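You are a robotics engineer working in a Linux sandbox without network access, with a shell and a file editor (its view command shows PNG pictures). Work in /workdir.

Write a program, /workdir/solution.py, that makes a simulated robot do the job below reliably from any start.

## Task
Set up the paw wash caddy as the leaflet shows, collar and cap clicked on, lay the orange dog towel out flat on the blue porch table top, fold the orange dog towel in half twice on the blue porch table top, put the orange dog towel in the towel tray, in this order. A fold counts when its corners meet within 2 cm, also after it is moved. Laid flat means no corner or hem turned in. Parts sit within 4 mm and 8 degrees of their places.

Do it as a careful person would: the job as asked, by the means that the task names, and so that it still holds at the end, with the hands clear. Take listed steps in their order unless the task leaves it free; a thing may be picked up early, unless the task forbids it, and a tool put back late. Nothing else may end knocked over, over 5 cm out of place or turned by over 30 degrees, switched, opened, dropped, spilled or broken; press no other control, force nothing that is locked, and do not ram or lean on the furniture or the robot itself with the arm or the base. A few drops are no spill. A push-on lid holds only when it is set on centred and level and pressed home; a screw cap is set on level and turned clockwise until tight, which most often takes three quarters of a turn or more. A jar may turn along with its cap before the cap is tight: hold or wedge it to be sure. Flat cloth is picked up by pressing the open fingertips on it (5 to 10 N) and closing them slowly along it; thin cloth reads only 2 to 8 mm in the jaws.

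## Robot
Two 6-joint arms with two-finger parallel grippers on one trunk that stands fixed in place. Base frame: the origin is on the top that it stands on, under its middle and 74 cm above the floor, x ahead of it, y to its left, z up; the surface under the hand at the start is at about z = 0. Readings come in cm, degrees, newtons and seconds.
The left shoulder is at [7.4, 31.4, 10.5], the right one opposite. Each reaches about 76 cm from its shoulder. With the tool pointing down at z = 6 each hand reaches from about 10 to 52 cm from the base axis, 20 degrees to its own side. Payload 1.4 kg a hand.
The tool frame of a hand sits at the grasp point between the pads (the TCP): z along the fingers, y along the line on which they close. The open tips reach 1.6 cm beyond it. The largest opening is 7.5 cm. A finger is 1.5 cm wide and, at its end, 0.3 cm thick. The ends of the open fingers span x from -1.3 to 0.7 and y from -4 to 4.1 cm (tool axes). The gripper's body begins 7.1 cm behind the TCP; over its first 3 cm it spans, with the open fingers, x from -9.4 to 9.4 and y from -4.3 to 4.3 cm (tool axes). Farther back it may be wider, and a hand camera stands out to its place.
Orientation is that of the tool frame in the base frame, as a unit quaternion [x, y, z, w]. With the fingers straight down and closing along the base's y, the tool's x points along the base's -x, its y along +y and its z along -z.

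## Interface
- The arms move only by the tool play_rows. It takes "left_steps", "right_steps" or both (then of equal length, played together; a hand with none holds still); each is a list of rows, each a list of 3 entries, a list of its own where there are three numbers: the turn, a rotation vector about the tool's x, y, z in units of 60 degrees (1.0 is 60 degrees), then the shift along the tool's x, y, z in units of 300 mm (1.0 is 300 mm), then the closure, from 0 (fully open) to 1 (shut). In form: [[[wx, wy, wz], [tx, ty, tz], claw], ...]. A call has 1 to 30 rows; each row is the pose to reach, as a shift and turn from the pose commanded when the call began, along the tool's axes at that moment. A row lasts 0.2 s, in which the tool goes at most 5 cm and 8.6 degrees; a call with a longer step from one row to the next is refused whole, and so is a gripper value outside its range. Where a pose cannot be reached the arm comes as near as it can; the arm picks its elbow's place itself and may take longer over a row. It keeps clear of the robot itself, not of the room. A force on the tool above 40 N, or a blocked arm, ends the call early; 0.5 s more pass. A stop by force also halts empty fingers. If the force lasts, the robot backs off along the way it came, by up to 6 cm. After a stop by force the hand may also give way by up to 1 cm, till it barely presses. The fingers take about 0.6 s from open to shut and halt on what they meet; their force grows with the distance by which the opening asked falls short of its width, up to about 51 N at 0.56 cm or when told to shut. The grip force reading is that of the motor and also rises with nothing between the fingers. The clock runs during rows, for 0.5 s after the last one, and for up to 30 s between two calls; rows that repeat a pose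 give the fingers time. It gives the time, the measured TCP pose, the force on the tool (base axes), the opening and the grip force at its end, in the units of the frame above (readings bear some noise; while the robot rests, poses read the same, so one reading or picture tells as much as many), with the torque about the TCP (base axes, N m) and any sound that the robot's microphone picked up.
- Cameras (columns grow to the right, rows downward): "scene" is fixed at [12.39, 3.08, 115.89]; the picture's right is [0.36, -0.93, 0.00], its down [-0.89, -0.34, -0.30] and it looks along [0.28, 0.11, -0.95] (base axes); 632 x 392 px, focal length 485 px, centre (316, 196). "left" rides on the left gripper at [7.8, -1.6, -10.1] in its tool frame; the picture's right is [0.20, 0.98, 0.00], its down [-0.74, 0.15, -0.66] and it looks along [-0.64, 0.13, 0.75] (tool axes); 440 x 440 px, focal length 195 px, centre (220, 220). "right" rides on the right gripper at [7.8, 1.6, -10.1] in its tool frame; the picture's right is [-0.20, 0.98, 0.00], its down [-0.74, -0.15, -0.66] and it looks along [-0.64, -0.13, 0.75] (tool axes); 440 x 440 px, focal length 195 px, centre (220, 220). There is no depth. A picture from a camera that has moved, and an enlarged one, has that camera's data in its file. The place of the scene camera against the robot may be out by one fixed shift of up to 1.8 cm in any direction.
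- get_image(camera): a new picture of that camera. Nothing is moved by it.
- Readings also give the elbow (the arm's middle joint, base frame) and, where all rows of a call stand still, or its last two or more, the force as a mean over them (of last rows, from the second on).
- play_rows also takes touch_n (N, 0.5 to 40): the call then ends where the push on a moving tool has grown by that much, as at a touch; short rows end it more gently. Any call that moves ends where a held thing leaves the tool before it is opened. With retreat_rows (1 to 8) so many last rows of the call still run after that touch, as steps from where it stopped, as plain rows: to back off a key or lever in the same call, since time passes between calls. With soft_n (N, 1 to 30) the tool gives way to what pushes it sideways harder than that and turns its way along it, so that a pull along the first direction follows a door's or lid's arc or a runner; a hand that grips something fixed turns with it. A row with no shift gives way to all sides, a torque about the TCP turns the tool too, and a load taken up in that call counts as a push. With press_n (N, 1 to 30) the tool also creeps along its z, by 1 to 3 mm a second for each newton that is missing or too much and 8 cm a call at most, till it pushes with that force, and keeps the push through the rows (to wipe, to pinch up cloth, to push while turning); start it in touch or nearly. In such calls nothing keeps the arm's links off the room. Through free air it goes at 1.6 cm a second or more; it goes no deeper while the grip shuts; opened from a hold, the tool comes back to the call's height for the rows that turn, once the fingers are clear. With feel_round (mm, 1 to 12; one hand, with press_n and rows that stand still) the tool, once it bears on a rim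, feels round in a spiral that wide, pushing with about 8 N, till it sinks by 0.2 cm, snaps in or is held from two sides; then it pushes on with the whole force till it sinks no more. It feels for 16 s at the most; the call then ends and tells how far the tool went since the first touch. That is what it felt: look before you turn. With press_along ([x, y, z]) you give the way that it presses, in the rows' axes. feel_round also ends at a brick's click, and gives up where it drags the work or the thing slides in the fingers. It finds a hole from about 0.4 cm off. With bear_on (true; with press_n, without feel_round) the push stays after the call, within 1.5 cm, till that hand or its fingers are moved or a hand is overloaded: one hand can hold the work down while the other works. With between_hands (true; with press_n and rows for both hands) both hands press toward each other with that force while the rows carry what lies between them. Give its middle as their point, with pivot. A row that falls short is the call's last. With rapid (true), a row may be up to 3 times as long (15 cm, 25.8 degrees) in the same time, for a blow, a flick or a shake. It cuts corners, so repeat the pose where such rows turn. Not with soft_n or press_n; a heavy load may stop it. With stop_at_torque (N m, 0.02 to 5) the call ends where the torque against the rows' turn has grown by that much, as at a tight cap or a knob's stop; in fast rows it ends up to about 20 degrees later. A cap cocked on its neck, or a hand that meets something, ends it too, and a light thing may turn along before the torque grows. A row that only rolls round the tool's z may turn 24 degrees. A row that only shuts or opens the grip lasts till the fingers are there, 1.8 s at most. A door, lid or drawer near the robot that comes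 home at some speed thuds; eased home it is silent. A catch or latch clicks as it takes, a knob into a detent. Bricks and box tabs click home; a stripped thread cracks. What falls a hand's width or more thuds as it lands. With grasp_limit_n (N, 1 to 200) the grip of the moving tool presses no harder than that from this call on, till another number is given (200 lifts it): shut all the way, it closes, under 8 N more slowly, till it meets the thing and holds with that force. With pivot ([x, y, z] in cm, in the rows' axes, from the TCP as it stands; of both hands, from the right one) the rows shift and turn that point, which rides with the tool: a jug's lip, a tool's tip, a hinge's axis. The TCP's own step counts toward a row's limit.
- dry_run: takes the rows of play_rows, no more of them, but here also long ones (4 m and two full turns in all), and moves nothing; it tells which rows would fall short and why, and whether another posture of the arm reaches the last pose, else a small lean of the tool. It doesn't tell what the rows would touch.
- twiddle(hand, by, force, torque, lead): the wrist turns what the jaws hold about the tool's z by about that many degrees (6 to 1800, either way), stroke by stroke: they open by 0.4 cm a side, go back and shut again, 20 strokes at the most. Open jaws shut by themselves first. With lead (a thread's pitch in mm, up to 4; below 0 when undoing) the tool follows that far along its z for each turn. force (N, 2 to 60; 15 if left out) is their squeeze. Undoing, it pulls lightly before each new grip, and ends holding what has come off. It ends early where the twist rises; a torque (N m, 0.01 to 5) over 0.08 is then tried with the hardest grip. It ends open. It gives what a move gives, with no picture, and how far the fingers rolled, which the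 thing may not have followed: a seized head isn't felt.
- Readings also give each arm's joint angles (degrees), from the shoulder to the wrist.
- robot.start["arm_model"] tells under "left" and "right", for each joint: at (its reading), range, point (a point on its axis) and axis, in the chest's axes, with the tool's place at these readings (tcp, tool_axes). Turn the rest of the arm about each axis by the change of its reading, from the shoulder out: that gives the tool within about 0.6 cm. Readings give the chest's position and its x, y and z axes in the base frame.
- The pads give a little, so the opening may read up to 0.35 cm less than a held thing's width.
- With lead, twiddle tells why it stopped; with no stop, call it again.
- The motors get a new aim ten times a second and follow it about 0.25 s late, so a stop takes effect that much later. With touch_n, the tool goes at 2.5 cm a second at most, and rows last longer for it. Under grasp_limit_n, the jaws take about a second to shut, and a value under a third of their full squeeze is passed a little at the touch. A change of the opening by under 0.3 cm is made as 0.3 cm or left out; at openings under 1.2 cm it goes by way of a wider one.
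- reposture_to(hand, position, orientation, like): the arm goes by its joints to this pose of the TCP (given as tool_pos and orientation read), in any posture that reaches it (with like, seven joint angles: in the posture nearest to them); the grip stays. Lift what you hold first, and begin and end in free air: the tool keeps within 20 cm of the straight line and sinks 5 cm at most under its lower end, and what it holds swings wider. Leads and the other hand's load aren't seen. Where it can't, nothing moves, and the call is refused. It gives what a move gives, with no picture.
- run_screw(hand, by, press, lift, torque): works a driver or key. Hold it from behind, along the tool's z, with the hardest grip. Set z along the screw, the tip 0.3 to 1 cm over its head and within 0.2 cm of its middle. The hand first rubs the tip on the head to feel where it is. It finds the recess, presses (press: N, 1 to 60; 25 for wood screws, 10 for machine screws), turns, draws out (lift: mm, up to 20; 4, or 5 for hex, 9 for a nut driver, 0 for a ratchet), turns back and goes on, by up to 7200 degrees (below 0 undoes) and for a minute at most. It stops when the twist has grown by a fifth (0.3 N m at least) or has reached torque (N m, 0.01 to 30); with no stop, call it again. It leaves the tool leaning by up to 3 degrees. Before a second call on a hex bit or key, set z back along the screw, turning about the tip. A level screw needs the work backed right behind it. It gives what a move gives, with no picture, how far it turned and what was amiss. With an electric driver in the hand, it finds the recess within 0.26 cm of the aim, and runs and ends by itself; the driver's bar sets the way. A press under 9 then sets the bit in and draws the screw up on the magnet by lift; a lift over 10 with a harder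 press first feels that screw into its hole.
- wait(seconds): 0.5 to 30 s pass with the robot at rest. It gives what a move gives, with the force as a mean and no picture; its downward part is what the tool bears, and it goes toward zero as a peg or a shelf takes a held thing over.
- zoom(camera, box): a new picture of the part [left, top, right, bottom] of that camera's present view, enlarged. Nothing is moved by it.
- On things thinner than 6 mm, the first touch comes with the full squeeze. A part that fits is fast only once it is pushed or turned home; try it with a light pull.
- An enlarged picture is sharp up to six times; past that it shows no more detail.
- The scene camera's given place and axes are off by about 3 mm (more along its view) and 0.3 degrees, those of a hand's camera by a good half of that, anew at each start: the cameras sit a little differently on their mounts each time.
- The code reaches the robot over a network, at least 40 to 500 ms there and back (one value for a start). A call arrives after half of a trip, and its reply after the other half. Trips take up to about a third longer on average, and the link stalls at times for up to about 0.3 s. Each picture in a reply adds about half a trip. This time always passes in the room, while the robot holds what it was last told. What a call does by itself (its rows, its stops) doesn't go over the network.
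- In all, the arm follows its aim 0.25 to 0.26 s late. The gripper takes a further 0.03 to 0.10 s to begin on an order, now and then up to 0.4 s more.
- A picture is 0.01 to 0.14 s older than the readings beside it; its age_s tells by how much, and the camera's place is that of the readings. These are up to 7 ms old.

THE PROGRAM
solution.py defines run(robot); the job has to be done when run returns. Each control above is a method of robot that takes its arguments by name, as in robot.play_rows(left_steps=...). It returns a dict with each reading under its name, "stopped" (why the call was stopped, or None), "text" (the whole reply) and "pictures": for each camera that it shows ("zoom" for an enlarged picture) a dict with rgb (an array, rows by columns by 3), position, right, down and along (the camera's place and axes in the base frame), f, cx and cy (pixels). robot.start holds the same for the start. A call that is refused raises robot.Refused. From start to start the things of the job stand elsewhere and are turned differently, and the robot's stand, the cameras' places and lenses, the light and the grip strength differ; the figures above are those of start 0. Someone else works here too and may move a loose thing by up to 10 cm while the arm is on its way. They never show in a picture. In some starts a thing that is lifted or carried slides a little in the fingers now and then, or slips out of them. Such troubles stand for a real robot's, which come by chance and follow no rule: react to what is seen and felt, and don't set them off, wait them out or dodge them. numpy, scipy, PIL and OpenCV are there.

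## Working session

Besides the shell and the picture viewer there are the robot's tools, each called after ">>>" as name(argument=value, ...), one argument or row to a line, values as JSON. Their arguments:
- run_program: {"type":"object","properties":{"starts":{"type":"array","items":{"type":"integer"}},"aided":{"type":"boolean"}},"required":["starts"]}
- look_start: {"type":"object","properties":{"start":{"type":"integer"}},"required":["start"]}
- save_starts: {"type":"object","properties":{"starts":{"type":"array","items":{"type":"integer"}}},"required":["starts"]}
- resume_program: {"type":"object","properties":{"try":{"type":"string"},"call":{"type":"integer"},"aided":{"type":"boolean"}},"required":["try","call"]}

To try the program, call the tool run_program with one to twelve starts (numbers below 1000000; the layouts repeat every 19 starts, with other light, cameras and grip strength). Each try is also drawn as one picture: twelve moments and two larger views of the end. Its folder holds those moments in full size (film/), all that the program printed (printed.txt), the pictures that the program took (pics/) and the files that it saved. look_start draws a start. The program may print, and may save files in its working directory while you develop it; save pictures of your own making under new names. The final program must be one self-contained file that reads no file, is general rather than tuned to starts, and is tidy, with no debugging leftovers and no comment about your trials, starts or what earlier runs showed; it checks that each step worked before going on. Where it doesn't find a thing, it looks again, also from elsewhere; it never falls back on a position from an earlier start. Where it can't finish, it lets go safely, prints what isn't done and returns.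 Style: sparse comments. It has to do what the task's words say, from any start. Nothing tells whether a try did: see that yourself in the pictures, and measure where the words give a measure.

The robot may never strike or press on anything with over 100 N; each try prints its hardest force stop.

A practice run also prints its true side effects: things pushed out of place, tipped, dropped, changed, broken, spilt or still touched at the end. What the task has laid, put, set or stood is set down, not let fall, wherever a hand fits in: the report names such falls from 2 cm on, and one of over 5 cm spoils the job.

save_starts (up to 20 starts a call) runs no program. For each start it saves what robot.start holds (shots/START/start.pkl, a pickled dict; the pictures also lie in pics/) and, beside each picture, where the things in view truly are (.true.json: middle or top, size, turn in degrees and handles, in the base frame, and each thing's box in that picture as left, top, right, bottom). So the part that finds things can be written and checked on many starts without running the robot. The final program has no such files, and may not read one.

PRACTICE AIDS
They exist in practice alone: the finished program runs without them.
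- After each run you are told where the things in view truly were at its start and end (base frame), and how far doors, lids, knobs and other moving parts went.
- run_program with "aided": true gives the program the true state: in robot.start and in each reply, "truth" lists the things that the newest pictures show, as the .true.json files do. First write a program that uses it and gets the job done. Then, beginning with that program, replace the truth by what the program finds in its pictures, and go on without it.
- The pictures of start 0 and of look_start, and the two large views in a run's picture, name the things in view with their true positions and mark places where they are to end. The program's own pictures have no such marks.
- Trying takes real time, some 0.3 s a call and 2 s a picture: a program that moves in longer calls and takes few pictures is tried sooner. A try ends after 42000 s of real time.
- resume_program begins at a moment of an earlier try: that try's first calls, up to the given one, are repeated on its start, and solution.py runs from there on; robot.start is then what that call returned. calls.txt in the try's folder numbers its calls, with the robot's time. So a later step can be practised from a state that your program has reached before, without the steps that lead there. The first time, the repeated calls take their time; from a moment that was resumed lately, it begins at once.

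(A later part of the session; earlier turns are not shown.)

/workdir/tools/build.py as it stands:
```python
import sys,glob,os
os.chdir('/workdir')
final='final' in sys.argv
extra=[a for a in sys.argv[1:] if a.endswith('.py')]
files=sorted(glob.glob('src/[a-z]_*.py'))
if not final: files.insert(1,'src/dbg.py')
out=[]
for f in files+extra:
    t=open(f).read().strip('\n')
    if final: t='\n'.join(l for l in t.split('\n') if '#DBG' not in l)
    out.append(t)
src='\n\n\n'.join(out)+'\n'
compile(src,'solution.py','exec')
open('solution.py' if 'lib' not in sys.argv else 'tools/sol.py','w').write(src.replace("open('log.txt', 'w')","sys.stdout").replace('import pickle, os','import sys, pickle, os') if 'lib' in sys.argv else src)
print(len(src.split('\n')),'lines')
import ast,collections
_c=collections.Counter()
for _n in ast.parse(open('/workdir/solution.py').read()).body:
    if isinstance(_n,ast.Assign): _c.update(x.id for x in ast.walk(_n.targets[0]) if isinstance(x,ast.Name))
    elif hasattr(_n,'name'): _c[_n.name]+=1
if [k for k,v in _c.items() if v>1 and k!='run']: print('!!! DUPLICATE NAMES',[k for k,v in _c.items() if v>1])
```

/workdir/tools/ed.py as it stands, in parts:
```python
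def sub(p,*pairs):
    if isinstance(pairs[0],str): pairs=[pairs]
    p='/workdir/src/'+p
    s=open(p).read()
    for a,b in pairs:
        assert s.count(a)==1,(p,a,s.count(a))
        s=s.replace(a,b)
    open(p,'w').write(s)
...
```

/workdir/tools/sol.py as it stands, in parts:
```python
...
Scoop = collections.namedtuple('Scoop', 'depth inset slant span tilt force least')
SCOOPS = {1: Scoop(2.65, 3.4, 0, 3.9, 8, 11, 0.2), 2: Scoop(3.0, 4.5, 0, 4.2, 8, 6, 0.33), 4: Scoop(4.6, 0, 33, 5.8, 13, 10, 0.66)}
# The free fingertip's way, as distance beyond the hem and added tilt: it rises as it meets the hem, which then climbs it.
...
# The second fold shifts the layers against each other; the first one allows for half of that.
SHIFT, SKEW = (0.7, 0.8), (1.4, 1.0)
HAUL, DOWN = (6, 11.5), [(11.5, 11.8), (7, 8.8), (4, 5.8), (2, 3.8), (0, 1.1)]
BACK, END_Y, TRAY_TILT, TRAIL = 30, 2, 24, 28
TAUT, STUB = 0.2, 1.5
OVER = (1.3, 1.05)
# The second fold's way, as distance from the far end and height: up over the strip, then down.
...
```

```bash
cd /workdir && cat src/g_towel.py; cat tools/smoke.py; cat /tmp/sm.py; cat tools/modes.py
```

```text
LONG, SHORT, LAYER = 41.4, 27.3, 0.6


def square_to(v):
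    """The level direction a quarter turn to the left of v."""
    return np.cross(UP, v)


class Sheet:
    """The towel's outline from above, pieced together from views."""
    CELL = 0.15

    def __init__(self, xs, ys):
        self.X = np.stack(np.meshgrid(np.arange(*xs, self.CELL), np.arange(*ys, self.CELL), 0.0), -1)[:, :, 0]
        self.red = np.zeros(self.X.shape[:2], bool)
        self.steps, self.slope = np.zeros((2, *self.red.shape), np.float32)

    def add(self, e, layers=1):
        """Fills in the cells that this view is the first to show, or shows from more nearly above."""
        uv = np.array([e.view.project(self.X + z * UP) for z in (0.1, LAYER * layers - 0.1)])
        slope = unit(e.view.eye - self.X)[..., 2]
        new = (sample(e.free, uv).min(0) > 0.99) & ((self.X - e.view.eye) @ e.view.T[:3, 2] > 2) & (slope > 1.25 * self.slope)
        self.red[new] = (sample(e.maps['red'], uv).min(0) > 0.5)[new]
        shade = np.log(sample(np.float32(e.view.rgb), uv[1]) + 6).mean(2)
        self.steps[new] = ndimage.gaussian_gradient_magnitude(shade, 2)[new] / self.CELL
        self.slope[new] = slope[new]
        mask = cv2.morphologyEx(self.red.astype(np.uint8), cv2.MORPH_CLOSE, np.ones((5, 5)))
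        mask &= cv2.dilate(cv2.erode(mask, np.ones((9, 9))), np.ones((19, 19)))
        contours = cv2.findContours(mask, cv2.RETR_EXTERNAL, cv2.CHAIN_APPROX_NONE)[0]
        rim = max(contours, key=cv2.contourArea, default=np.zeros((1, 1, 2), np.int32))
        mask = cv2.drawContours(0 * mask, [rim], -1, 1, -1)
        self.area = mask.sum() * self.CELL ** 2
        self.middle = self.X[mask > 0].mean(0)
        self.depth = cv2.distanceTransform(mask, cv2.DIST_L2, 5) * self.CELL
        cells = rim[::-1, 0, 1], rim[::-1, 0, 0]
        self.rim = self.X[cells]
        self.sure, self.plain = (ndimage.binary_erosion(self.slope > least, iterations=3)[cells] for least in (0, STEEP))
        return self

    def at(self, cells, P):
        return sample(cells, (P - self.X[0, 0])[..., :2] / self.CELL)

    def depth_at(self, P):
        return self.at(self.depth, P)

    def roughness(self, tip):
        """How strongly the edges of other layers show near a corner."""
        P = tip + grid((-5, 5), (-5, 5), 0.25)
        return np.percentile(np.r_[0, self.at(self.steps, P)[self.depth_at(P) > 0.9]], 95)

    def along_rim(self, ahead):
        s = np.r_[0, np.cumsum(np.linalg.norm(self.rim - np.roll(self.rim, -1, 0), axis=1))]
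        return np.stack([np.interp(s[:-1] + ahead, s[:-1], c, period=s[-1] + 1e-6) for c in self.rim.T], 1)

    def tips(self):
        """The outline's outward corners: (point, angle, whether its sides are in plain view)."""
        a, b = (unit(self.along_rim(s) - self.rim) for s in (3.0, -3.0))
        angle = np.degrees(np.arctan2(np.cross(a, b)[:, 2], (a * b).sum(1))) % 360
        sharpest = angle == ndimage.minimum_filter1d(angle, 35, mode='wrap')
        plain = ndimage.minimum_filter1d(self.sure, 15, mode='wrap')
        found = []
        for k in np.flatnonzero(sharpest & (angle < 140)):
            if all(np.linalg.norm(self.rim[k] - p) > 2 for p, _, _ in found):
                found.append((self.rim[k], angle[k], plain[k]))
        return found

    def hem(self, start, way, near, far, slack):
        """Fits a straight piece of the outline near the line from `start` along `way`: a point and a direction."""
        P = self.rim[self.sure] - start
        s, off = P @ way, P @ square_to(way)
        tangent = unit(self.along_rim(0.6) - self.along_rim(-0.6))[self.sure]
        on = (s > near) & (s < far) & (np.abs(off) < slack) & (np.abs(tangent @ way) > 0.85)
        if on.sum() * self.CELL < 1.0:
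            return None
        s, off = s[on], off[on]
        line = vec(np.median(off), 0)
        for spread in (0.5, 0.25, 0.15):
            w = 1 / (1 + ((off - line[0] - line[1] * s) / spread) ** 2)
            A = np.c_[np.ones(len(s)), s]
            line = np.linalg.solve(A.T @ (A * w[:, None]) + np.diag([0, 8.0]), A.T @ (w * off))
        return start + line[0] * square_to(way), unit(way + line[1] * square_to(way))

    def corner(self, guess, a, b, slack=1.8, part=(0.6, 6.0)):
        """Where the two hems meet that run from about `guess` along a and b, or None."""
        for slack in (slack, 0.7):
            hems = [self.hem(guess, way, *part, slack) for way in (a, b)]
            if hems[0] is None or hems[1] is None:
                return None
            (p, a), (q, b) = hems
            guess = p + a * np.cross(q - p, b)[2] / np.cross(a, b)[2]
        return guess

    def box(self):
        """The least rectangle round the outline: its corners (near left, far left, far right, near right)."""
        P = cv2.boxPoints(cv2.minAreaRect(self.rim[:, :2].astype(np.float32)))
        P = np.c_[P, np.zeros(4)][np.argsort(-np.arctan2(*(P - P.mean(0)).T[::-1]))]
        ahead = [unit(P[(k + 1) % 4] - P[k])[0] for k in range(4)]
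        return np.roll(P, -np.argmax(ahead), 0)

    def corners(self, part=(0.6, 6.0)):
        """The box's corners, each set where its own two hems meet, or None if one of them is missing."""
        P = self.box()
        C = [self.corner(P[k], unit(P[k - 1] - P[k]), unit(P[k - 3] - P[k]), 2.5, part) for k in range(4)]
        return None if any(c is None for c in C) else np.array(C)

    def is_flat(self):
        """Tells if the outline is that of the whole towel, with no corner or hem turned in."""
        C = self.corners()
        if C is None:
            return False
        lengths = np.sort(np.linalg.norm(C - np.roll(C, 1, 0), axis=1)) - [SHORT, SHORT, LONG, LONG]
        blunt, bent = (9 if P is None else np.linalg.norm(self.rim - P[:, None], axis=2).min(1).max() for P in (C, self.corners((4, 11))))
        dent = np.sort(np.min([(self.rim - C[k]) @ square_to(unit(C[k - 1] - C[k])) for k in range(4)], 0))[-80]
        dbg('flat?', C[:, :2].round(1).tolist(), lengths, round(blunt, 2), round(bent, 2), round(dent, 2), round(self.area / LONG / SHORT, 3))  #DBG
        return ((lengths > [-1.6, -1.1, -2.6, -0.9]).all() and lengths.max() < 2 and blunt < 0.8 and bent < 1.45 and dent < 1.3
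                and self.area > 0.96 * LONG * SHORT)

    def ledge(self):
        """How far within the outline the hems of upper layers lie."""
        return np.sort(np.r_[np.zeros(30), self.depth[self.steps > 0.35]])[-30]

    def is_folded(self, long, short):
        """Tells if the outline is a rectangle of about this size, its long sides from left to right."""
        C = self.corners()
        if C is None:
            return False
        more = np.linalg.norm(C - np.roll(C, 1, 0), axis=1) - [long, short, long, short]
        dbg('folded?', C[:, :2].round(1).tolist(), more, round(self.area / long / short, 3), 'ledge', round(self.ledge(), 1))  #DBG
        return more.min() > -2.5 and (more < [2.2, 1.6, 2.2, 1.6]).all() and self.area > 0.88 * long * short

    def pairs(self):
        """Pairs of corners to lift the towel by, rated: far apart is good, the ends of a hem that lies on top are best."""
        tips = [(p, np.interp(angle, [20, 40, 70, 80, 102, 112, 135], [0.5, 0.75, 0.85, 1, 1, 0.7, 0.2]) * (1 if plain else 0.7)
                 * np.interp(self.roughness(p), [0.2, 0.6], [1, 0.8])) for p, angle, plain in self.tips()]
        edges = np.float32(ndimage.maximum_filter((self.depth > 0) & ((self.depth < 0.3) | (self.steps > 0.22)), 9))
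        t = np.linspace(0.1, 0.9, 24)
        bends = np.array(list(itertools.product(*[(-3, -1.5, 0, 1.5, 3)] * 2, (-6, 0, 6)))) @ [1 - t, t, t * (1 - t)]
        heaped = np.interp(self.area / LONG / SHORT, [0.4, 0.55], [1, 0.4])
        out = []
        for (p, a), (q, b) in itertools.combinations(tips, 2):
            far = np.linalg.norm(p - q)
            if far > 14:
                seam = self.at(edges, p + t[:, None] * (q - p) + bends[..., None] * square_to(unit(q - p))).mean(1).max()
                hem = np.interp(far, [20, 26, 30, 37, 42.5, 44.5], [0, 0.4, 0.45, 1, 1, 0]) * ramp(seam, 0.65, 0.95) * a * b
                out.append((heaped * far / 10 + (a + b) / 2 + 3 * hem, p, q))
        return out

    def pinch_spot(self, tip, way, span, edge):
        """The point nearest to a corner for one fingertip such that the other, `span` along `way`, is on cloth too."""
        P = tip + grid((-8, 8), (-8, 8), 0.25)
        P = P[(self.depth_at(P + span * way) > 0.9) & (self.depth_at(P) > 1.5) & (self.depth_at(P + span / 2 * way) > 1.3)
              & (P[:, 0] + min(0, span * way[0]) > edge)]
        return P[np.linalg.norm(P + span / 2 * way - tip, axis=1).argmin()] if len(P) else None
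import sys; sys.path.insert(0,'/workdir/tools')
from ck import *
import time
os.chdir('/tmp')
sol.dbg_img=lambda *a:None; sol.dbg_keep=lambda *a:None
class Fake(Folder):
    cloth=0.45
    def call(self,name,**a):
        sol._STATE['reply']={'left_gripper_force':0,'right_gripper_force':0}
        for arm in self.arms:
            rows=a.get(arm.side+'_steps')
            if rows:
                last=np.eye(4)
                for r in rows:
                    T=frame(np.array(r[1])*30,turn(np.radians(np.array(r[0])*60))); d=gap(last,T); last=T
                    assert d[0]<5 and d[1]<8.6,d
                    assert 0<=r[2]<=1
            arm.q=arm.aim.copy(); arm.opening=max(self.cloth,OPEN*(1-arm.claw))
        return {'stopped':None}
    def look(self,arm=None,at=None,pad=0):
        v=self.cameras['scene' if arm is None else arm.side].at(self.survey.scene() if arm is None else arm.camera())
        h,w=v.rgb.shape[:2]
        X=v.on_plane(np.stack(np.meshgrid(np.arange(w),np.arange(h)),-1),0.3)
        (x0,x1),(y0,y1)=self.rect()
        m=(X[...,0]>x0)&(X[...,0]<x1)&(X[...,1]>y0)&(X[...,1]<y1)
        return View(np.uint8(np.where(m[...,None],[170,65,30],[130,155,180])),v.T,v.f,v.c)
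def fake(f):
    w=load(f)[0]; w.__class__=Fake; w.tables={}; w.home=vec(22,-1,0); w.edge=19.5; w.posts['towel']=(37,0,32,5.5)
    w.rect=lambda:((24,51.3),(-21.7,19.7)); w.evidence(); return w
import sys; sys.path.insert(0,'/workdir/tools')
from smoke import *
import itertools
sol.dbg=lambda *a:None
for f in ['/workdir/runs/134_start122/ck_both_309.pkl' if 0 else glob.glob('/workdir/runs/134_start122/ck_both*')[0], glob.glob('/workdir/runs/062_start105/ck_both*')[0]]:
    w=fake(f); w.fence_tray()
    t=time.time(); s=w.see_towel(); print('flat',s.is_flat(),s.corners()[:,:2].round(2).tolist(),s.plain.mean(),time.time()-t)
    for d4,tt in itertools.product((4.9,6.3),(0,30)):
        SCOOPS[4]=SCOOPS[4]._replace(depth=d4,span=d4+1.15); sol.TRAY_TILT=tt
        w.cloth=0.8; w.rect=lambda:((24,38),(1,22)); w.left.claw=w.right.claw=0
        s=w.see_towel(4)
        try: w.stow(s.corners()); print('stow ok',d4,tt)
        except Failed as e: print('stow',d4,tt,e)
    w.rect=lambda:((30,50),(-42,-28)); s=w.see_towel()
    t=time.time()
    try: w.next_lift(s,[],0); print('fetch ok',time.time()-t)
    except Failed as e: print('fetch',e)
    print(w.moved('tray'),w.moved('caddy'))
    w.choose_place(); print(w.edge)
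"""modes.py RUNGLOB [half|quarter|tray]: corner offsets with labels set by the flat state"""
import sys,re,glob,ast,numpy as np
def f(v): return '('+','.join(f'{x:+.1f}' for x in v)+')'
def states(run):
    seq=[];perm=np.arange(4)
    for l in open(run+'/log.txt'):
        m=re.match(r'\[(\d+) .*?\] TOWEL (\w+) (\[\[.*\]\]) top (\S+)',l)
        if m:
            c=np.array(ast.literal_eval(m[3]))
            if m[2]=='flat':
                d=c-c.mean(0); perm=np.array([np.argmax(d[:,0]*a+d[:,1]*b) for a,b in((-1,1),(1,1),(1,-1),(-1,-1))])
            seq.append((m[2],int(m[1]),c[perm],float(m[4])))
    return seq
def mx(c): return np.linalg.norm(c[:,None,:2]-c[:,:2],axis=2).max()
if __name__=='__main__':
  what=sys.argv[2] if len(sys.argv)>2 else 'all'
  for run in sorted(glob.glob('/workdir/runs/'+sys.argv[1]+'*')):
    seq=states(run); line=''
    for k,(n,call,c,top) in enumerate(seq):
        if what=='all':
            if n=='half': print(line) if line else 0; line=f'{run[-12:-9]}_{run[-3:]} {call:4d} H AB{f(c[0]-c[1])} DC{f(c[3]-c[2])}'
            if n=='quarter': line+=f' | Q AB{f((c[0]-c[1])[:2])} DC{f((c[3]-c[2])[:2])} BC{f((c[1]-c[2])[:2])} {mx(c):.2f}'
            if n=='tray':
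                t=np.c_[-c[:,1],c[:,0]]; line+=f' | T AB{f(t[0]-t[1])} DC{f(t[3]-t[2])} BC{f(t[1]-t[2])} {mx(c):.2f}'
        elif what=='half' and n=='half':
            j=max(i for i in range(k) if seq[i][0]=='flat')
            print(run[-3:],call,' | '.join(f'{n[:4]} A{f(c[0])} D{f(c[3])}' if n=='shut' else f'{n[:4]} {f(c[0]-c[1])} {f(c[3]-c[2])}' for n,_,c,t in seq[j+2:k+1]))
    if line: print(line)
```

```bash
cd /workdir && python3 - <<'E'
import sys; sys.path.insert(0,'tools')
from ed import *
sub('r_fold.py',
("SCOOPS = {1: Scoop(2.65, 3.4, 0, 3.9, 8, 11, 0.2), 2: Scoop(3.0, 4.5, 0, 4.2, 8, 6, 0.33), 4: Scoop(4.6, 0, 33, 5.8, 13, 10, 0.66)}",
 "SCOOPS = {1: Scoop(2.85, 3.4, 0, 4.1, 8, 12, 0.2), 2: Scoop(3.3, 4.6, 0, 4.5, 8, 6, 0.33), 4: Scoop(5.7, 0, 33, 6.85, 13, 10, 0.66)}"),
("SHIFT, SKEW = (0.7, 0.8), (1.4, 1.0)","SHIFT, SKEW = (1.0, 0.6), (0.15, 1.0)"),
("BACK, END_Y, TRAY_TILT, TRAIL = 30, 2, 24, 28","BACK, END_Y, TRAY_TILT, TRAIL = 30, 2, 17, 28"),
("OVER = (1.3, 1.05)","OVER = (0.5, 0.9)"))
E
cat > lab/p1.py <<'E'
LIMIT, SEED = 4600, 2


def draw(rng):
    global SHIFT, SKEW, BACK, OVER, TRAY_TILT
    U = lambda a, b: round(float(rng.uniform(a, b)), 2)
    P = dict(shl=U(0.6, 1.3), shr=U(0.3, 0.8), skl=U(-0.3, 0.5), skr=U(0.7, 1.3), f1=U(10, 14), d1=U(2.7, 3.0),
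             d2=U(3.1, 3.6), in2=U(4.0, 5.2), back=U(24, 36), d4=U(5.2, 6.3), tt=U(5, 27), stow=True, close=int(rng.random() < 0.4))
    SHIFT, SKEW, BACK, OVER, TRAY_TILT = (P['shl'], P['shr']), (P['skl'], P['skr']), P['back'], (0.5, 0.9), P['tt']
    SCOOPS[1] = SCOOPS[1]._replace(depth=P['d1'], span=P['d1'] + 1.25, force=P['f1'])
    SCOOPS[2] = SCOOPS[2]._replace(depth=P['d2'], span=P['d2'] + 1.2, inset=P['in2'])
    SCOOPS[4] = SCOOPS[4]._replace(depth=P['d4'], span=P['d4'] + 1.15)
    return P
E
python3 tools/build.py lib && timeout 500 python3 /tmp/sm.py 2>&1 | tail -30; python3 -m pyflakes tools/sol.py 2>/dev/null | head
```

```text
2764 lines
flat True [[24.09, 19.6], [51.14, 19.6], [51.18, -21.59], [24.1, -21.47]] 1.0 0.32488489151000977
stow ok 4.9 0
stow ok 4.9 30
stow ok 6.3 0
stow ok 6.3 30
fetch ok 13.14231824874878
False False
8.0
flat True [[24.12, 19.54], [51.09, 19.6], [51.09, -21.53], [24.47, -21.65]] 0.8544444444444445 1.598045825958252
stow ok 4.9 0
stow ok 4.9 30
stow ok 6.3 0
stow ok 6.3 30
fetch ok 13.220308780670166
False False
8.0
```

```bash
cd /workdir && cat src/n_fit.py
```

```text
# For each part: what it goes on, the height of its foot there, and the height at which it enters.
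SEATS = {'washer': (None, CADDY_FLOOR, CADDY_TOP), 'liner': ('washer', 0.3, 8.2), 'collar': ('washer', 6.85, 8.2),
         'soap': (None, CADDY_FLOOR, CADDY_TOP), 'brush': (None, CADDY_FLOOR, CADDY_TOP),
         'balm': (None, CADDY_FLOOR, CADDY_TOP), 'cap': ('balm', 5.8, 7.5)}
LIDS = ('collar', 'cap')
SQUEEZE = {'liner': 11, 'cap': 30}
# Parts go in aslant, from a little behind their seats, so that their lowest edge finds the way.
LEAN = {'collar': 8.0, 'cap': 16.0}
BEHIND = {'collar': 0.3, 'cap': 0.35}
SCAN_SPOTS = [(-35, 23, 19, 14), (0, 21, 19, 14), (40, 23, 19, 14), (25, 34, 19, 20), (-20, 34, 19, 20)]


class Fitter(Worker):
    """Puts the caddy's parts together with the left hand."""

    def __init__(self, robot):
        super().__init__(robot)
        self.places = {}
        self.held = None
        self.squash = 0.0
        self.done = []

    def note(self, name, T):
        part = PARTS[name]
        self.places[name] = T
        self.posts[name] = (T[0, 3], T[1, 3], part.radius, T[2, 3] + part.height)
        if self.lies(name):
            self.posts[name] = [(*c[:2], part.radius, 2 * part.radius) for c in part.balls(T)[0]]

    def lies(self, name):
        return self.places[name][2, 2] < 0.5

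    def forget(self, name):
        self.places.pop(name, None)
        self.posts.pop(name, None)

    def blockers(self):
        return join(self.robot_balls(), *[PARTS[name].balls(T) for name, T in self.places.items()])

    def loose(self):
        return [name for name in PARTS if name not in self.filled and not (self.held and self.held[0] == name)]

    def hold(self, name, grip):
        self.held = name and (name, grip)
        self.load[self.left] = PARTS[name].balls(grip) if name else NOTHING

    def mask(self, *but):
        """A test for points hidden by the robot, the caddy or parts other than these."""
        balls = join(*[b for arm in self.arms for b in (self.hand(arm, loaded=False), arm.links())])
        others = {name: T for name, T in self.places.items() if name not in but}
        if self.held and self.held[0] not in but:
            others[self.held[0]] = self.left.pose() @ self.held[1]

        def test(view, X):
            out = hidden(view, X, balls)
            for name, T in others.items():
                if np.linalg.norm(T[:2, 3] - X[:, :2].mean(0)) < 25:
                    out |= PARTS[name].covers(T, view.eye, X, 0.15)
            way = view.eye - X
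            at = apply(inv(self.caddy), X + way * ((CADDY_TOP - X[:, 2]) / way[:, 2])[:, None])
            return out | (X[:, 2] < CADDY_TOP + 0.1) & (np.abs(at[:, :2]).max(1) < CADDY_SIDE / 2 + 0.3)
        return test

    @staticmethod
    def ends(name, T):
        return apply(T, [(0, 0, 0), (0, 0, PARTS[name].height)])

    def overview(self):
        return [self.evidence(None, grid((20, 58), (y - 19, y + 19), 19, 5.0), 2) for y in (14, 48)]

    def scan(self, upset=False):
        """Finds every loose part, with the scene camera and the left hand's camera. After an upset some may lie."""
        arm = self.left
        for attempt in range(3):
            self.posts['unknown'] = PARTS_BLANKET
            views = []
            for bearing, radius, height, pitch in SCAN_SPOTS:
                bearing += (0, 14, -14)[attempt]
                self.travel(arm, arm.ik(hand_pose(arm.base + radius * toward(bearing) + height * UP, bearing, pitch)))
                views.append(self.evidence(arm))
            self.park([arm], PARTS_AREA)
            views += self.overview()
            for name in self.filled:
                for e in views:
                    e.explain(PARTS[name], self.places[name])
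            spots = grid((14, 62), (-12, 72), 0.6)
            spots = spots[np.abs(apply(inv(self.caddy), spots)[:, :2]).max(1) > CADDY_SIDE / 2 + 0.5]
            missing = []
            for name in self.loose():
                self.forget(name)
                spot, score = search_standing(views, PARTS[name], spots)
                T = upright(spot)
                dbg('scan', name, spot, round(score, 2))  #DBG
                if upset or attempt:
                    fallen, rival = search_lying(views, PARTS[name], spots)
                    dbg('scan lying', name, fallen[:3, 3], heading(fallen[:3, 2]), round(rival, 2))  #DBG
                    if rival > score + 0.05 and name not in LIDS:
                        T, score = fallen, rival
                if score < 0.55 - 0.08 * attempt:
                    missing.append(name)
                    continue
                self.note(name, T)
                for e in views:
                    e.explain(PARTS[name], self.places[name])
            self.posts['towel'] = carve(views, 'towel', (20, 64), (-26, 30), 8)
            self.fence_caddy()
            if not missing:
                del self.posts['unknown']
                return
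        raise Failed('not found: ' + ', '.join(missing))

    def fence_caddy(self):
        self.posts['caddy'] = np.c_[apply(self.caddy, grid((-6, 6), (-6, 6), 2))[:, :2], [(1.8, CADDY_TOP)] * 49]
        for name in self.filled:
            self.note(name, upright(self.seat(name)[0]))

    def undisturbed(self):
        """Tells if no loose part is seen to be missing from its place."""
        views = self.overview() + [self.evidence(self.left)]
        for name in self.loose():
            own = [copy.copy(e) for e in views]
            for e in own:
                e.free = e.free.copy()
                for other, T in self.places.items():
                    if other != name:
                        e.explain(PARTS[other], T)
            T = self.places[name]
            score, seen = rate_all(own, PARTS[name], T[:3, :3], T[:3, 3] + grid((-0.6, 0.6), (-0.6, 0.6), 0.6))
            if seen.min() > 0.5 and score.max() < 0.2:
                dbg('gone', name, score.max(), seen.min())  #DBG
                return False
        return True

    def seat(self, name):
        """Where a part's foot is to end, and the height at which it enters."""
        base, depth, rim = SEATS[name]
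        if base is None:
            return apply(self.caddy, HOLES[name][:2] + (depth,)), rim
        return apply(self.places[base], depth * UP), self.places[base][2, 3] + rim

    @staticmethod
    def span(name):
        return min(OPEN, 2 * PARTS[name].radius + 1.8)

    @staticmethod
    def stance(foot, yaw, lean=0.0):
        """The pose of a part that faces along yaw, with its foot swung ahead by lean."""
        return frame(foot, turn([0, 0, np.radians(yaw)]) @ turn([0, -np.radians(lean), 0]))

    @staticmethod
    def grip_pose(name, pitch):
        """The hand's pose in the axes of the part; the pads' lowest corners come to lie by its axis."""
        part, t = PARTS[name], np.radians(pitch)
        back = 0.8 * (1.6 * np.sin(t) - 0.5 * np.cos(t))
        return hand_pose(vec(-back, 0, part.grip), 0, pitch)

    def grasps(self, name, foot, grip, lift, ignore, lean=0, margin=6):
        """Ways for the hand to hold a part that stands at `foot`, best first: (rating, yaw)."""
        arm, out = self.left, []
        others = join(NOTHING, *[PARTS[other].balls(T) for other, T in self.places.items() if other not in ignore])
        for swing in range(-100, 101, 10):
            yaw = arm.bearing(foot) + swing
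            q = arm.ik(self.stance(foot, yaw) @ grip, margin=margin * (3 if lean > 0 else 1))
            high = None if q is None else arm.ik(self.stance(foot + lift * UP, yaw, lean) @ grip, q, margin=margin - 1)
            if high is not None:
                path = [q, (q + high) / 2, high]
                room = self.clear(arm, path, self.span(name), ignore + ['towel'])
                room = min(room, self.clear(arm, path, self.span(name), ignore) + 1.0)
                hides = hidden(self.cameras['left'].at(arm.camera(q)), foot + PARTS[name].skin[0], others).mean()
                out.append((min(room, 1.5) - 3 * max(0, 0.5 - room) - 0.006 * abs(swing) - 1.5 * hides, yaw))
        return sorted(out, reverse=True)

    def ways_in(self, name, grip, lean, margin=6):
        foot, rim = self.seat(name)
        base = [SEATS[name][0], 'liner'] if SEATS[name][0] else []
        return self.grasps(name, foot, grip, rim - foot[2] + 2.0, [name] + base, lean, margin)

    def plan(self, name):
        """The pitch and heading of the hand for taking a part, so that it can also set it in."""
        options = []
        for pitch in range(20, 49, 4):
            take = self.grasps(name, self.places[name][:3, 3], self.grip_pose(name, pitch), 5, [name])
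            put = take and self.ways_in(name, self.grip_pose(name, pitch - 2), LEAN.get(name, -11.0))
            if put:
                options.append((take[0][0] + put[0][0] - 0.02 * pitch, pitch, take[0][1]))
        if not options:
            raise Failed(f'the {name} is out of reach')
        dbg('plan', name, np.array(max(options)))  #DBG
        return max(options)[1:]

    def sight_part(self, name, reach=0.0):
        """Looks at a part on the table with the hand's camera. Notes its pose and tells if it is there."""
        part, T = PARTS[name], self.places[name]
        e = self.evidence(self.left, self.ends(name, T), part.radius + 1 + reach)
        for other, place in self.places.items():
            if other != name and np.linalg.norm(place[:2, 3] - e.view.eye[:2]) < np.linalg.norm(T[:2, 3] - e.view.eye[:2]):
                e.explain(PARTS[other], place)
        near = self.ends(name, T).mean(0) * [1, 1, 0] + grid((-reach, reach), (-reach, reach), 0.3)
        if reach and self.lies(name):
            T = search_lying([e], part, near, heading(T[:3, 2]) + vec(-15, 0, 15))[0]
        elif reach:
            T = upright(search_standing([e], part, near)[0])
        spread = (0.05, 1, 1, 8, 0, 0) if self.lies(name) else (1, 1, 0.05, 0, 0, 0)
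        T, matched, _ = fit_part(e.view, part, T, spread, self.mask(name))
        score = rate_all([e], part, T[:3, :3], T[None, :3, 3])[0][0]
        dbg('see', name, T[:3, 3] - self.places[name][:3, 3], round(matched, 2), round(score, 2))  #DBG
        dbg_part('see_' + name, e.view, [(part, T)])  #DBG
        if matched < (0.3 if score > 0.55 else 0.45) or score < (0.25 if reach else 0.05):
            return False
        self.note(name, T)
        return True

    def holds(self):
        return bool(self.held) and self.left.claw > 0.9 and self.left.opening > PARTS[self.held[0]].width - 1.0

    def sight_held(self):
        """Fits the held part anew, as it may have slid or swung in the fingers."""
        arm, (name, grip) = self.left, self.held
        part, T = PARTS[name], arm.pose() @ grip
        if not self.holds():
            raise Failed(f'the {name} slipped out of the fingers')
        e = self.evidence(arm, self.ends(name, T), part.radius + 2)
        centre, guesses = apply(T, part.grip * UP), []
        slides = grid((-1.5, 1.5), (-2.4, 2.4), 0.3)[:, [0, 2, 1]]
        for swing in range(-42, 43, 3):
            R = T[:3, :3] @ turn([0, np.radians(swing), 0])
            spots = centre + (slides - part.grip * UP) @ R.T
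            score = rate_all([e], part, R, spots)[0] - 0.01 * np.linalg.norm(slides, axis=1) - 0.001 * abs(swing)
            guesses.append((score.max(), frame(spots[score.argmax()], R)))
        mask, slid = self.mask(name), max(guesses, key=lambda g: g[0])[1]
        fits = [fit_part(e.view, part, G, (play, 0.03, play, 0.3, 3, 0), mask, 0.5, self.squash)
                for G, play in ((T, 0.03), (T, 0.4), (slid, 0.4))]
        now = fits[np.argmax([f[1] for f in fits] - vec(0, 0.06, 0.08))][0]
        D = inv(T) @ now  #DBG
        dbg('held', name, D[:3, 3], tilt(D), np.array([f[1] for f in fits]), 'true', dbg_off(self, name, now))  #DBG
        dbg_part('held_' + name, e.view, [(part, now)])  #DBG
        self.hold(name, inv(arm.pose()) @ now)

    def sight_end(self, name):
        """Looks at one end of a lying part; of the cups, only that tells which end is the open one."""
        arm, part, T = self.left, PARTS[name], self.places[name]
        options = []
        for end, swing, height in itertools.product((0, 1), (0, 30, -30, 55, -55), (10, 15, 20)):
            centre, out = self.ends(name, T)[end], (2 * end - 1) * T[:3, 2]
            q = arm.ik(hand_pose(centre + height * UP + 0.6 * (height - 13) * out, heading(-out) + swing, 25), margin=5)
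            if q is not None and self.clear(arm, [q], OPEN) > 1.5:
                options.append((unit(arm.camera(q)[:3, 3] - centre) @ out - 0.01 * height, end, q))
        if not options:
            raise Failed(f'the {name} lies out of sight')
        _, end, q = max(options, key=lambda o: o[0])
        self.travel(arm, q, 0)
        if not self.sight_part(name, 1.5):
            raise Failed(f'the {name} was moved')
        T = self.places[name]
        view = self.look(arm, self.ends(name, T)[end], part.radius + 1)
        rim, within = (sample(tones(view.rgb)[..., 2], view.project(apply(T, ring(k * part.radius, end * part.height)[0])))
                       for k in (0.89, 0.5))
        dbg('end', end, np.median(rim - within), np.std(within), np.std(rim)); dbg_part('end', view, [(part, T)])  #DBG
        if name in ('washer', 'liner') and (np.median(rim - within) > 0.15) != end:
            self.note(name, lying(self.ends(name, T).mean(0), heading(-T[:3, 2]), part))

    def pick_up(self, name):
        """Takes a lying part, if possible with the hand leaning so that it can stand the part up."""
        arm, part = self.left, PARTS[name]
        levels = min(part.grip, part.height - 1.6), part.height / 2, 1.8

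        def grasp(level, back, pitch, above):
            T = self.places[name]
            tip = apply(T, level * UP) * [1, 1, 0] + (max(0.4, part.radius - 1.3) + above) * UP
            return tip_pose(tip, hand_pose(tip, heading(T[:3, 2]) + back, pitch)[:3, :3])

        self.sight_end(name)
        options = []
        for way in itertools.product(levels, (0, 180), (0, 10, -10, 20, -30, -34, -26)):
            path = [arm.ik(grasp(*way, above), margin=5) for above in (0, 3)]
            if all(q is not None for q in path):
                room = self.clear(arm, path, self.span(name), [name])
                options.append((min(room, 0.8) + (way[:2] == (levels[0], 0) and way[2] < -20) - 0.005 * len(options), way))
        if not options or max(options)[0] < -0.5:
            raise Failed(f'the {name} lies out of reach')
        way = max(options)[1]
        dbg('lying plan', name, max(options))  #DBG
        self.travel(arm, self.upward(arm, arm.ik(grasp(*way, 3), margin=2), 2 * part.radius + 4.5), 1 - self.span(name) / OPEN)
        if not self.sight_part(name, 1.0):
            raise Failed(f'the {name} was moved')
        self.move(arm, grasp(*way, 3), grasp(*way, 1), speed=1.5)
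        self.arrive(arm, grasp(*way, 0), UP)
        self.close_on(name, self.places[name], (0.06, 0.5, 0.5, 4, 0.7))

    def close_on(self, name, T, spread):
        """Grips a part whose pose is about T, and lifts it."""
        arm, part = self.left, PARTS[name]
        self.grip(arm, 0, 1, grasp_limit_n=SQUEEZE.get(name, 40))
        dbg('grip', arm.opening, part.width, _STATE['reply']['left_gripper_force'])  #DBG
        if abs(arm.opening - part.width) > 0.9:
            raise Failed(f'the fingers missed the {name}')
        view = self.look(arm, self.ends(name, T), part.radius + 1)
        T, matched, self.squash = fit_part(view, part, T, spread + (4 if name in SQUEEZE else 1,), self.mask(name))
        dbg('gripped', T[:3, 3] - self.places[name][:3, 3], tilt(T), round(matched, 2), round(self.squash, 1), dbg_off(self, name, T))  #DBG
        dbg_part('gripped_' + name, view, [(part, T)])  #DBG
        self.hold(name, inv(arm.pose()) @ T)
        self.forget(name)
        self.move(arm, shifted(arm.pose(), 3 * UP), speed=1.5)
        self.sight_held()

    def take(self, name, wary):
        """Takes a part; one that lies is stood up first."""
        arm, part = self.left, PARTS[name]
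        for attempt in range(3):
            if self.lies(name):
                self.pick_up(name)
                self.set_down()
        if self.lies(name):
            raise Failed(f'the {name} could not be stood up')
        pitch, yaw = self.plan(name)

        def grasp(above=0.0):
            return self.stance(self.places[name][:3, 3] * [1, 1, 0] + above * UP, yaw) @ self.grip_pose(name, pitch)

        above = min(5.0, part.height - part.grip + 3.2)
        self.travel(arm, arm.ik(grasp(above), margin=2), 1 - self.span(name) / OPEN)
        if not self.sight_part(name, 1.5) or wary and not self.undisturbed():
            raise Failed('a part was moved')
        self.move(arm, grasp(above), grasp(1.0), speed=1.5)
        for attempt in range(3):
            self.arrive(arm, grasp(), UP)
            if not self.sight_part(name) and wary:
                raise Failed(f'the {name} was moved')
            off = apply(inv(grasp()), arm.pose()[:3, 3])
            dbg('at grasp', off, gap(arm.pose(), grasp())[1])  #DBG
            if abs(off[1]) < 0.2 and np.linalg.norm(off) < 0.35:
                break
        self.close_on(name, self.stance(self.places[name][:3, 3], yaw), (0.5, 0.5, 0.06, 0.7, 0.7))

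    def aim_at(self, name):
        """One look at the held part and its seat. Gives the seat as the hand's camera has it."""
        arm, base = self.left, SEATS[name][0]
        foot, rim = self.seat(name)
        self.sight_held()
        if base is None:
            view = self.look(arm, self.outline('caddy'), 1)
            fits = [fit_mark(view, self.marks['caddy'], shifted(self.caddy, d), self.blockers(), (0.6, 0.6, 0.3, 0.5, 0.5, 1))
                    for d in [0] + [0.6 * toward(a) for a in (0, 90, 180, 270)]]
            C, _, matched = fits[np.argmax([f[2] for f in fits] + vec(0.08, 0, 0, 0, 0))]
            seen = apply(C, HOLES[name][:2] + (CADDY_TOP,))
            dbg_part('caddy', view, [(self.marks['caddy'], C)])  #DBG
        else:
            view = self.look(arm, self.ends(base, self.places[base]), PARTS[base].radius + 1)
            B, matched, _ = fit_part(view, PARTS[base], self.places[base], (0.5, 0.5, 0.1, 0.3, 0.3, 0), self.mask(base))
            seen = apply(B, SEATS[name][2] * UP)
            dbg_part('base', view, [(PARTS[base], B)])  #DBG
        dbg('seat', seen - [foot[0], foot[1], rim], round(matched, 2))  #DBG
        if matched < 0.3:
            raise Failed(f'the place for the {name} is not where it was')
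        return seen

    def put(self, name):
        arm, part = self.left, PARTS[name]
        foot, rim = self.seat(name)
        mouth, depth = vec(foot[0], foot[1], rim), rim - foot[2]
        for less, margin in ((0, 8), (2, 8), (4, 8), (6, 5), (8, 3)):
            lean = LEAN.get(name, less - 11.0)
            ways = self.ways_in(name, inv(self.held[1]), lean, min(margin, 5) if name in LIDS else margin)
            if ways:
                break
        else:
            self.set_down()
            raise Failed(f'the place for the {name} is out of reach')
        yaw = ways[0][1]
        ahead = toward(yaw)

        def tool(height, forward=0.0, lean=0.0):
            """The hand's pose for the part's foot at this height over the mouth, its foot swung ahead by lean."""
            return self.stance(mouth + height * UP + forward * ahead, yaw, lean) @ inv(self.held[1])

        def offset():
            off = (arm.pose() @ self.held[1])[:3, 3] - mouth
            return vec(off @ ahead, off @ np.cross(UP, ahead), off[2])

        dip = part.radius * np.sin(np.radians(abs(lean)))
        start = 1.2 * (name == 'collar') + 0.7 + dip
        self.travel(arm, arm.ik(tool(start + 1.2, -0.15, lean), margin=2))
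        mouth = self.aim_at(name)
        self.heard = ''
        for attempt, aside in enumerate((0, 0, 0.12, -0.12)):
            behind, beyond = -BEHIND.get(name, 0.15) - 0.12 * attempt, 0.15 * (attempt + 1)
            for _ in range(4):
                self.arrive(arm, tool(start, behind, lean), UP)
                mouth = self.aim_at(name) + aside * np.cross(UP, ahead)
                dbg('hover', offset(), tilt(arm.pose() @ self.held[1]))  #DBG
                if abs(offset()[0] - behind) < 0.15 and abs(offset()[1]) < 0.1:
                    break
            inside = min(1.5, depth - 0.2)
            for T in (tool(-0.1 if name == 'cap' else dip, behind, lean), tool(-dip - 0.2, beyond, lean),
                      tool(-inside, 0.7 * beyond, 0.3 * lean * (name not in LIDS))):
                self.move(arm, T, speed=0.6)
                dbg('in', offset(), tilt(arm.pose() @ self.held[1]), arm.aim - arm.q)  #DBG
            self.sight_held()
            dbg('entered?', offset(), tilt(arm.pose() @ self.held[1]))  #DBG
            if offset()[2] < -0.55 * inside:
                break
            self.move(arm, shifted(arm.pose(), (start + 0.5 - offset()[2]) * UP), speed=1.0)
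        else:
            raise Failed(f'the {name} does not go in')
        low = -depth - 0.2 + 1.3 * (name == 'liner')
        self.move(arm, tool(max(low, -inside - 1)), tool(low), speed=0.8)
        self.sight_held()
        dbg('in', offset(), tilt(arm.pose() @ self.held[1]), 'want', low)  #DBG
        if offset()[2] > low + 1.3:
            raise Failed(f'the {name} does not go all the way in')
        if name in LIDS:
            self.press(mouth)
            dbg('in', offset(), tilt(arm.pose() @ self.held[1]), 'want', -depth)  #DBG
        self.filled.append(name)
        self.release(upright(foot))
        for attempt in range(3):
            view = self.look(arm, self.ends(name, self.places[name]), part.radius + 1)
            S, matched, _ = fit_part(view, part, self.places[name], (0.4, 0.4, 0.4, 2, 2, 0), self.mask(name))
            dbg('SEATED', name, S[:3, 3] - foot, tilt(S), round(matched, 2), self.heard, dbg_off(self, name, upright(foot)))  #DBG
            dbg_part('seated_' + name, view, [(part, S)])  #DBG
            if matched > 0.25:
                return
            self.follow(arm, [self.upward(arm, arm.q, arm.pose()[2, 3] + 2)])
        self.filled.remove(name)
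        raise Failed(f'the {name} is not seen in its place')

    def press(self, point):
        """Presses straight down at a point, ever harder, till something clicks."""
        arm = self.left
        T, rest, trim = arm.pose(), arm.aim.copy(), 0
        for force in range(4, 41, 4):
            now = arm.pose()
            off = np.r_[(T[:3, 3] - now[:3, 3]) * [1, 1, 0], np.degrees(turn_of(T[:3, :3] @ now[:3, :3].T))]
            trim = trim + 0.5 * np.linalg.solve(arm.jacobian(arm.q, now[:3, 3]), off)
            aim = rest + trim + arm.strain(arm.q, point, -force * UP)
            reply = self.play({arm: self.split(arm, [aim], 1.0)})
            dbg('press', force, arm.pose()[:3, 3] - T[:3, 3], gap(T, arm.pose())[1], arm.force, arm.aim - arm.q, self.heard)  #DBG
            if 'snap' in self.heard or 'click' in self.heard or reply['stopped']:
                break
        self.play({arm: self.split(arm, [arm.q.copy()], 1.5)})
        if 'snap' not in self.heard and 'click' not in self.heard:
            raise Failed(f'the {self.held[0]} did not click on')

    def set_down(self):
        """Stands the held part on a free spot of the table; if the hand can't, it lays it across its reach."""
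        arm, (name, grip) = self.left, self.held
        part, spots = PARTS[name], grid((26, 41), (14, 56), 3)
        posts = np.vstack([post for key, post in self.posts.items() if key != 'unknown'])
        room = (np.hypot(*(spots[:, None, :2] - posts[:, :2]).T).T - posts[:, 2]).min(1)
        options = []
        for k, swing in itertools.product(np.argsort(-room)[:12], range(-105, 106, 15)):
            yaw = arm.bearing(spots[k]) + swing
            for bonus, T in ((5, self.stance(spots[k], yaw)), (-0.1 * abs(abs(swing) - 95), lying(spots[k], yaw, part))):
                path = [arm.ik(shifted(T, z * UP) @ inv(grip), margin=5) for z in (0, 6)]
                if all(q is not None for q in path) and self.ground_room(arm, path[0]) > 0:
                    options.append((bonus + min(3, self.clear(arm, path, self.span(name), ['unknown'])) * 3 + 0.2 * min(room[k], 9)
                                    - 0.005 * abs(swing), T))
        if not options:
            raise Failed(f'there is no room to set the {name} down')
        T = max(options, key=lambda o: o[0])[1]
        dbg('set down', T[:3, 3], T[:3, 2], max(o[0] for o in options))  #DBG
        self.travel(arm, arm.ik(shifted(T, 4 * UP) @ inv(grip)))
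        for z in (1.5, -0.1):
            self.sight_held()
            self.move(arm, shifted(T, z * UP) @ inv(self.held[1]), speed=0.8)
        self.sight_held(); dbg('down', (arm.pose() @ self.held[1])[:3, 2:].T)  #DBG
        self.release(T)

    def release(self, T):
        """Lets go of the held part, whose pose is about T, and lifts the hand off it."""
        arm, (name, grip) = self.left, self.held
        part = PARTS[name]
        self.note(name, frame(np.r_[(arm.pose() @ grip)[:2, 3], T[2, 3]], T[:3, :3]))
        self.grip(arm, self.span(name), 3)
        self.hold(None, None)
        self.move(arm, shifted(arm.pose(), (3 + (part.radius if self.lies(name) else part.height - part.grip)) * UP), speed=1.5)

    def recover(self):
        """Lifts the hand clear and finds out anew where things are."""
        arm = self.left
        if not arm.synced:
            self.sync(arm)
        if not self.holds():
            self.hold(None, None)
            self.grip(arm, min(OPEN, max(arm.opening + 1.5, 4)))
        self.follow(arm, [self.upward(arm, arm.q, h) for h in np.linspace(arm.pose()[2, 3], 19, 8)], 2.0)
        self.posts['unknown'] = PARTS_BLANKET
        self.park([arm], PARTS_AREA)
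        if self.moved('caddy'):
            self.fence_caddy()
        if self.held:
            del self.posts['unknown']
        else:
            self.scan(True)

    def assemble(self):
        self.scan()
        for name in PARTS:
            for attempt in range(7):
                try:
                    if self.held and attempt % 3 == 2:
                        self.set_down()
                    if not self.held:
                        self.take(name, attempt == 0)
                    self.put(name)
                    break
                except Failed as why:
                    dbg('FAILED', name, why)  #DBG
                    dbg_img('failed', self.look(self.left).rgb)  #DBG
                    dbg_keep(self, 'failed')  #DBG
                    print(f'Fitting the {name} goes on after this:', why)
                    if name in self.filled:
                        break
                    if attempt == 6:
                        raise
                    self.recover()
```

```bash
cd /workdir && python3 tools/build.py lab/p1.py lab/fold.py
```

```text
2855 lines
```

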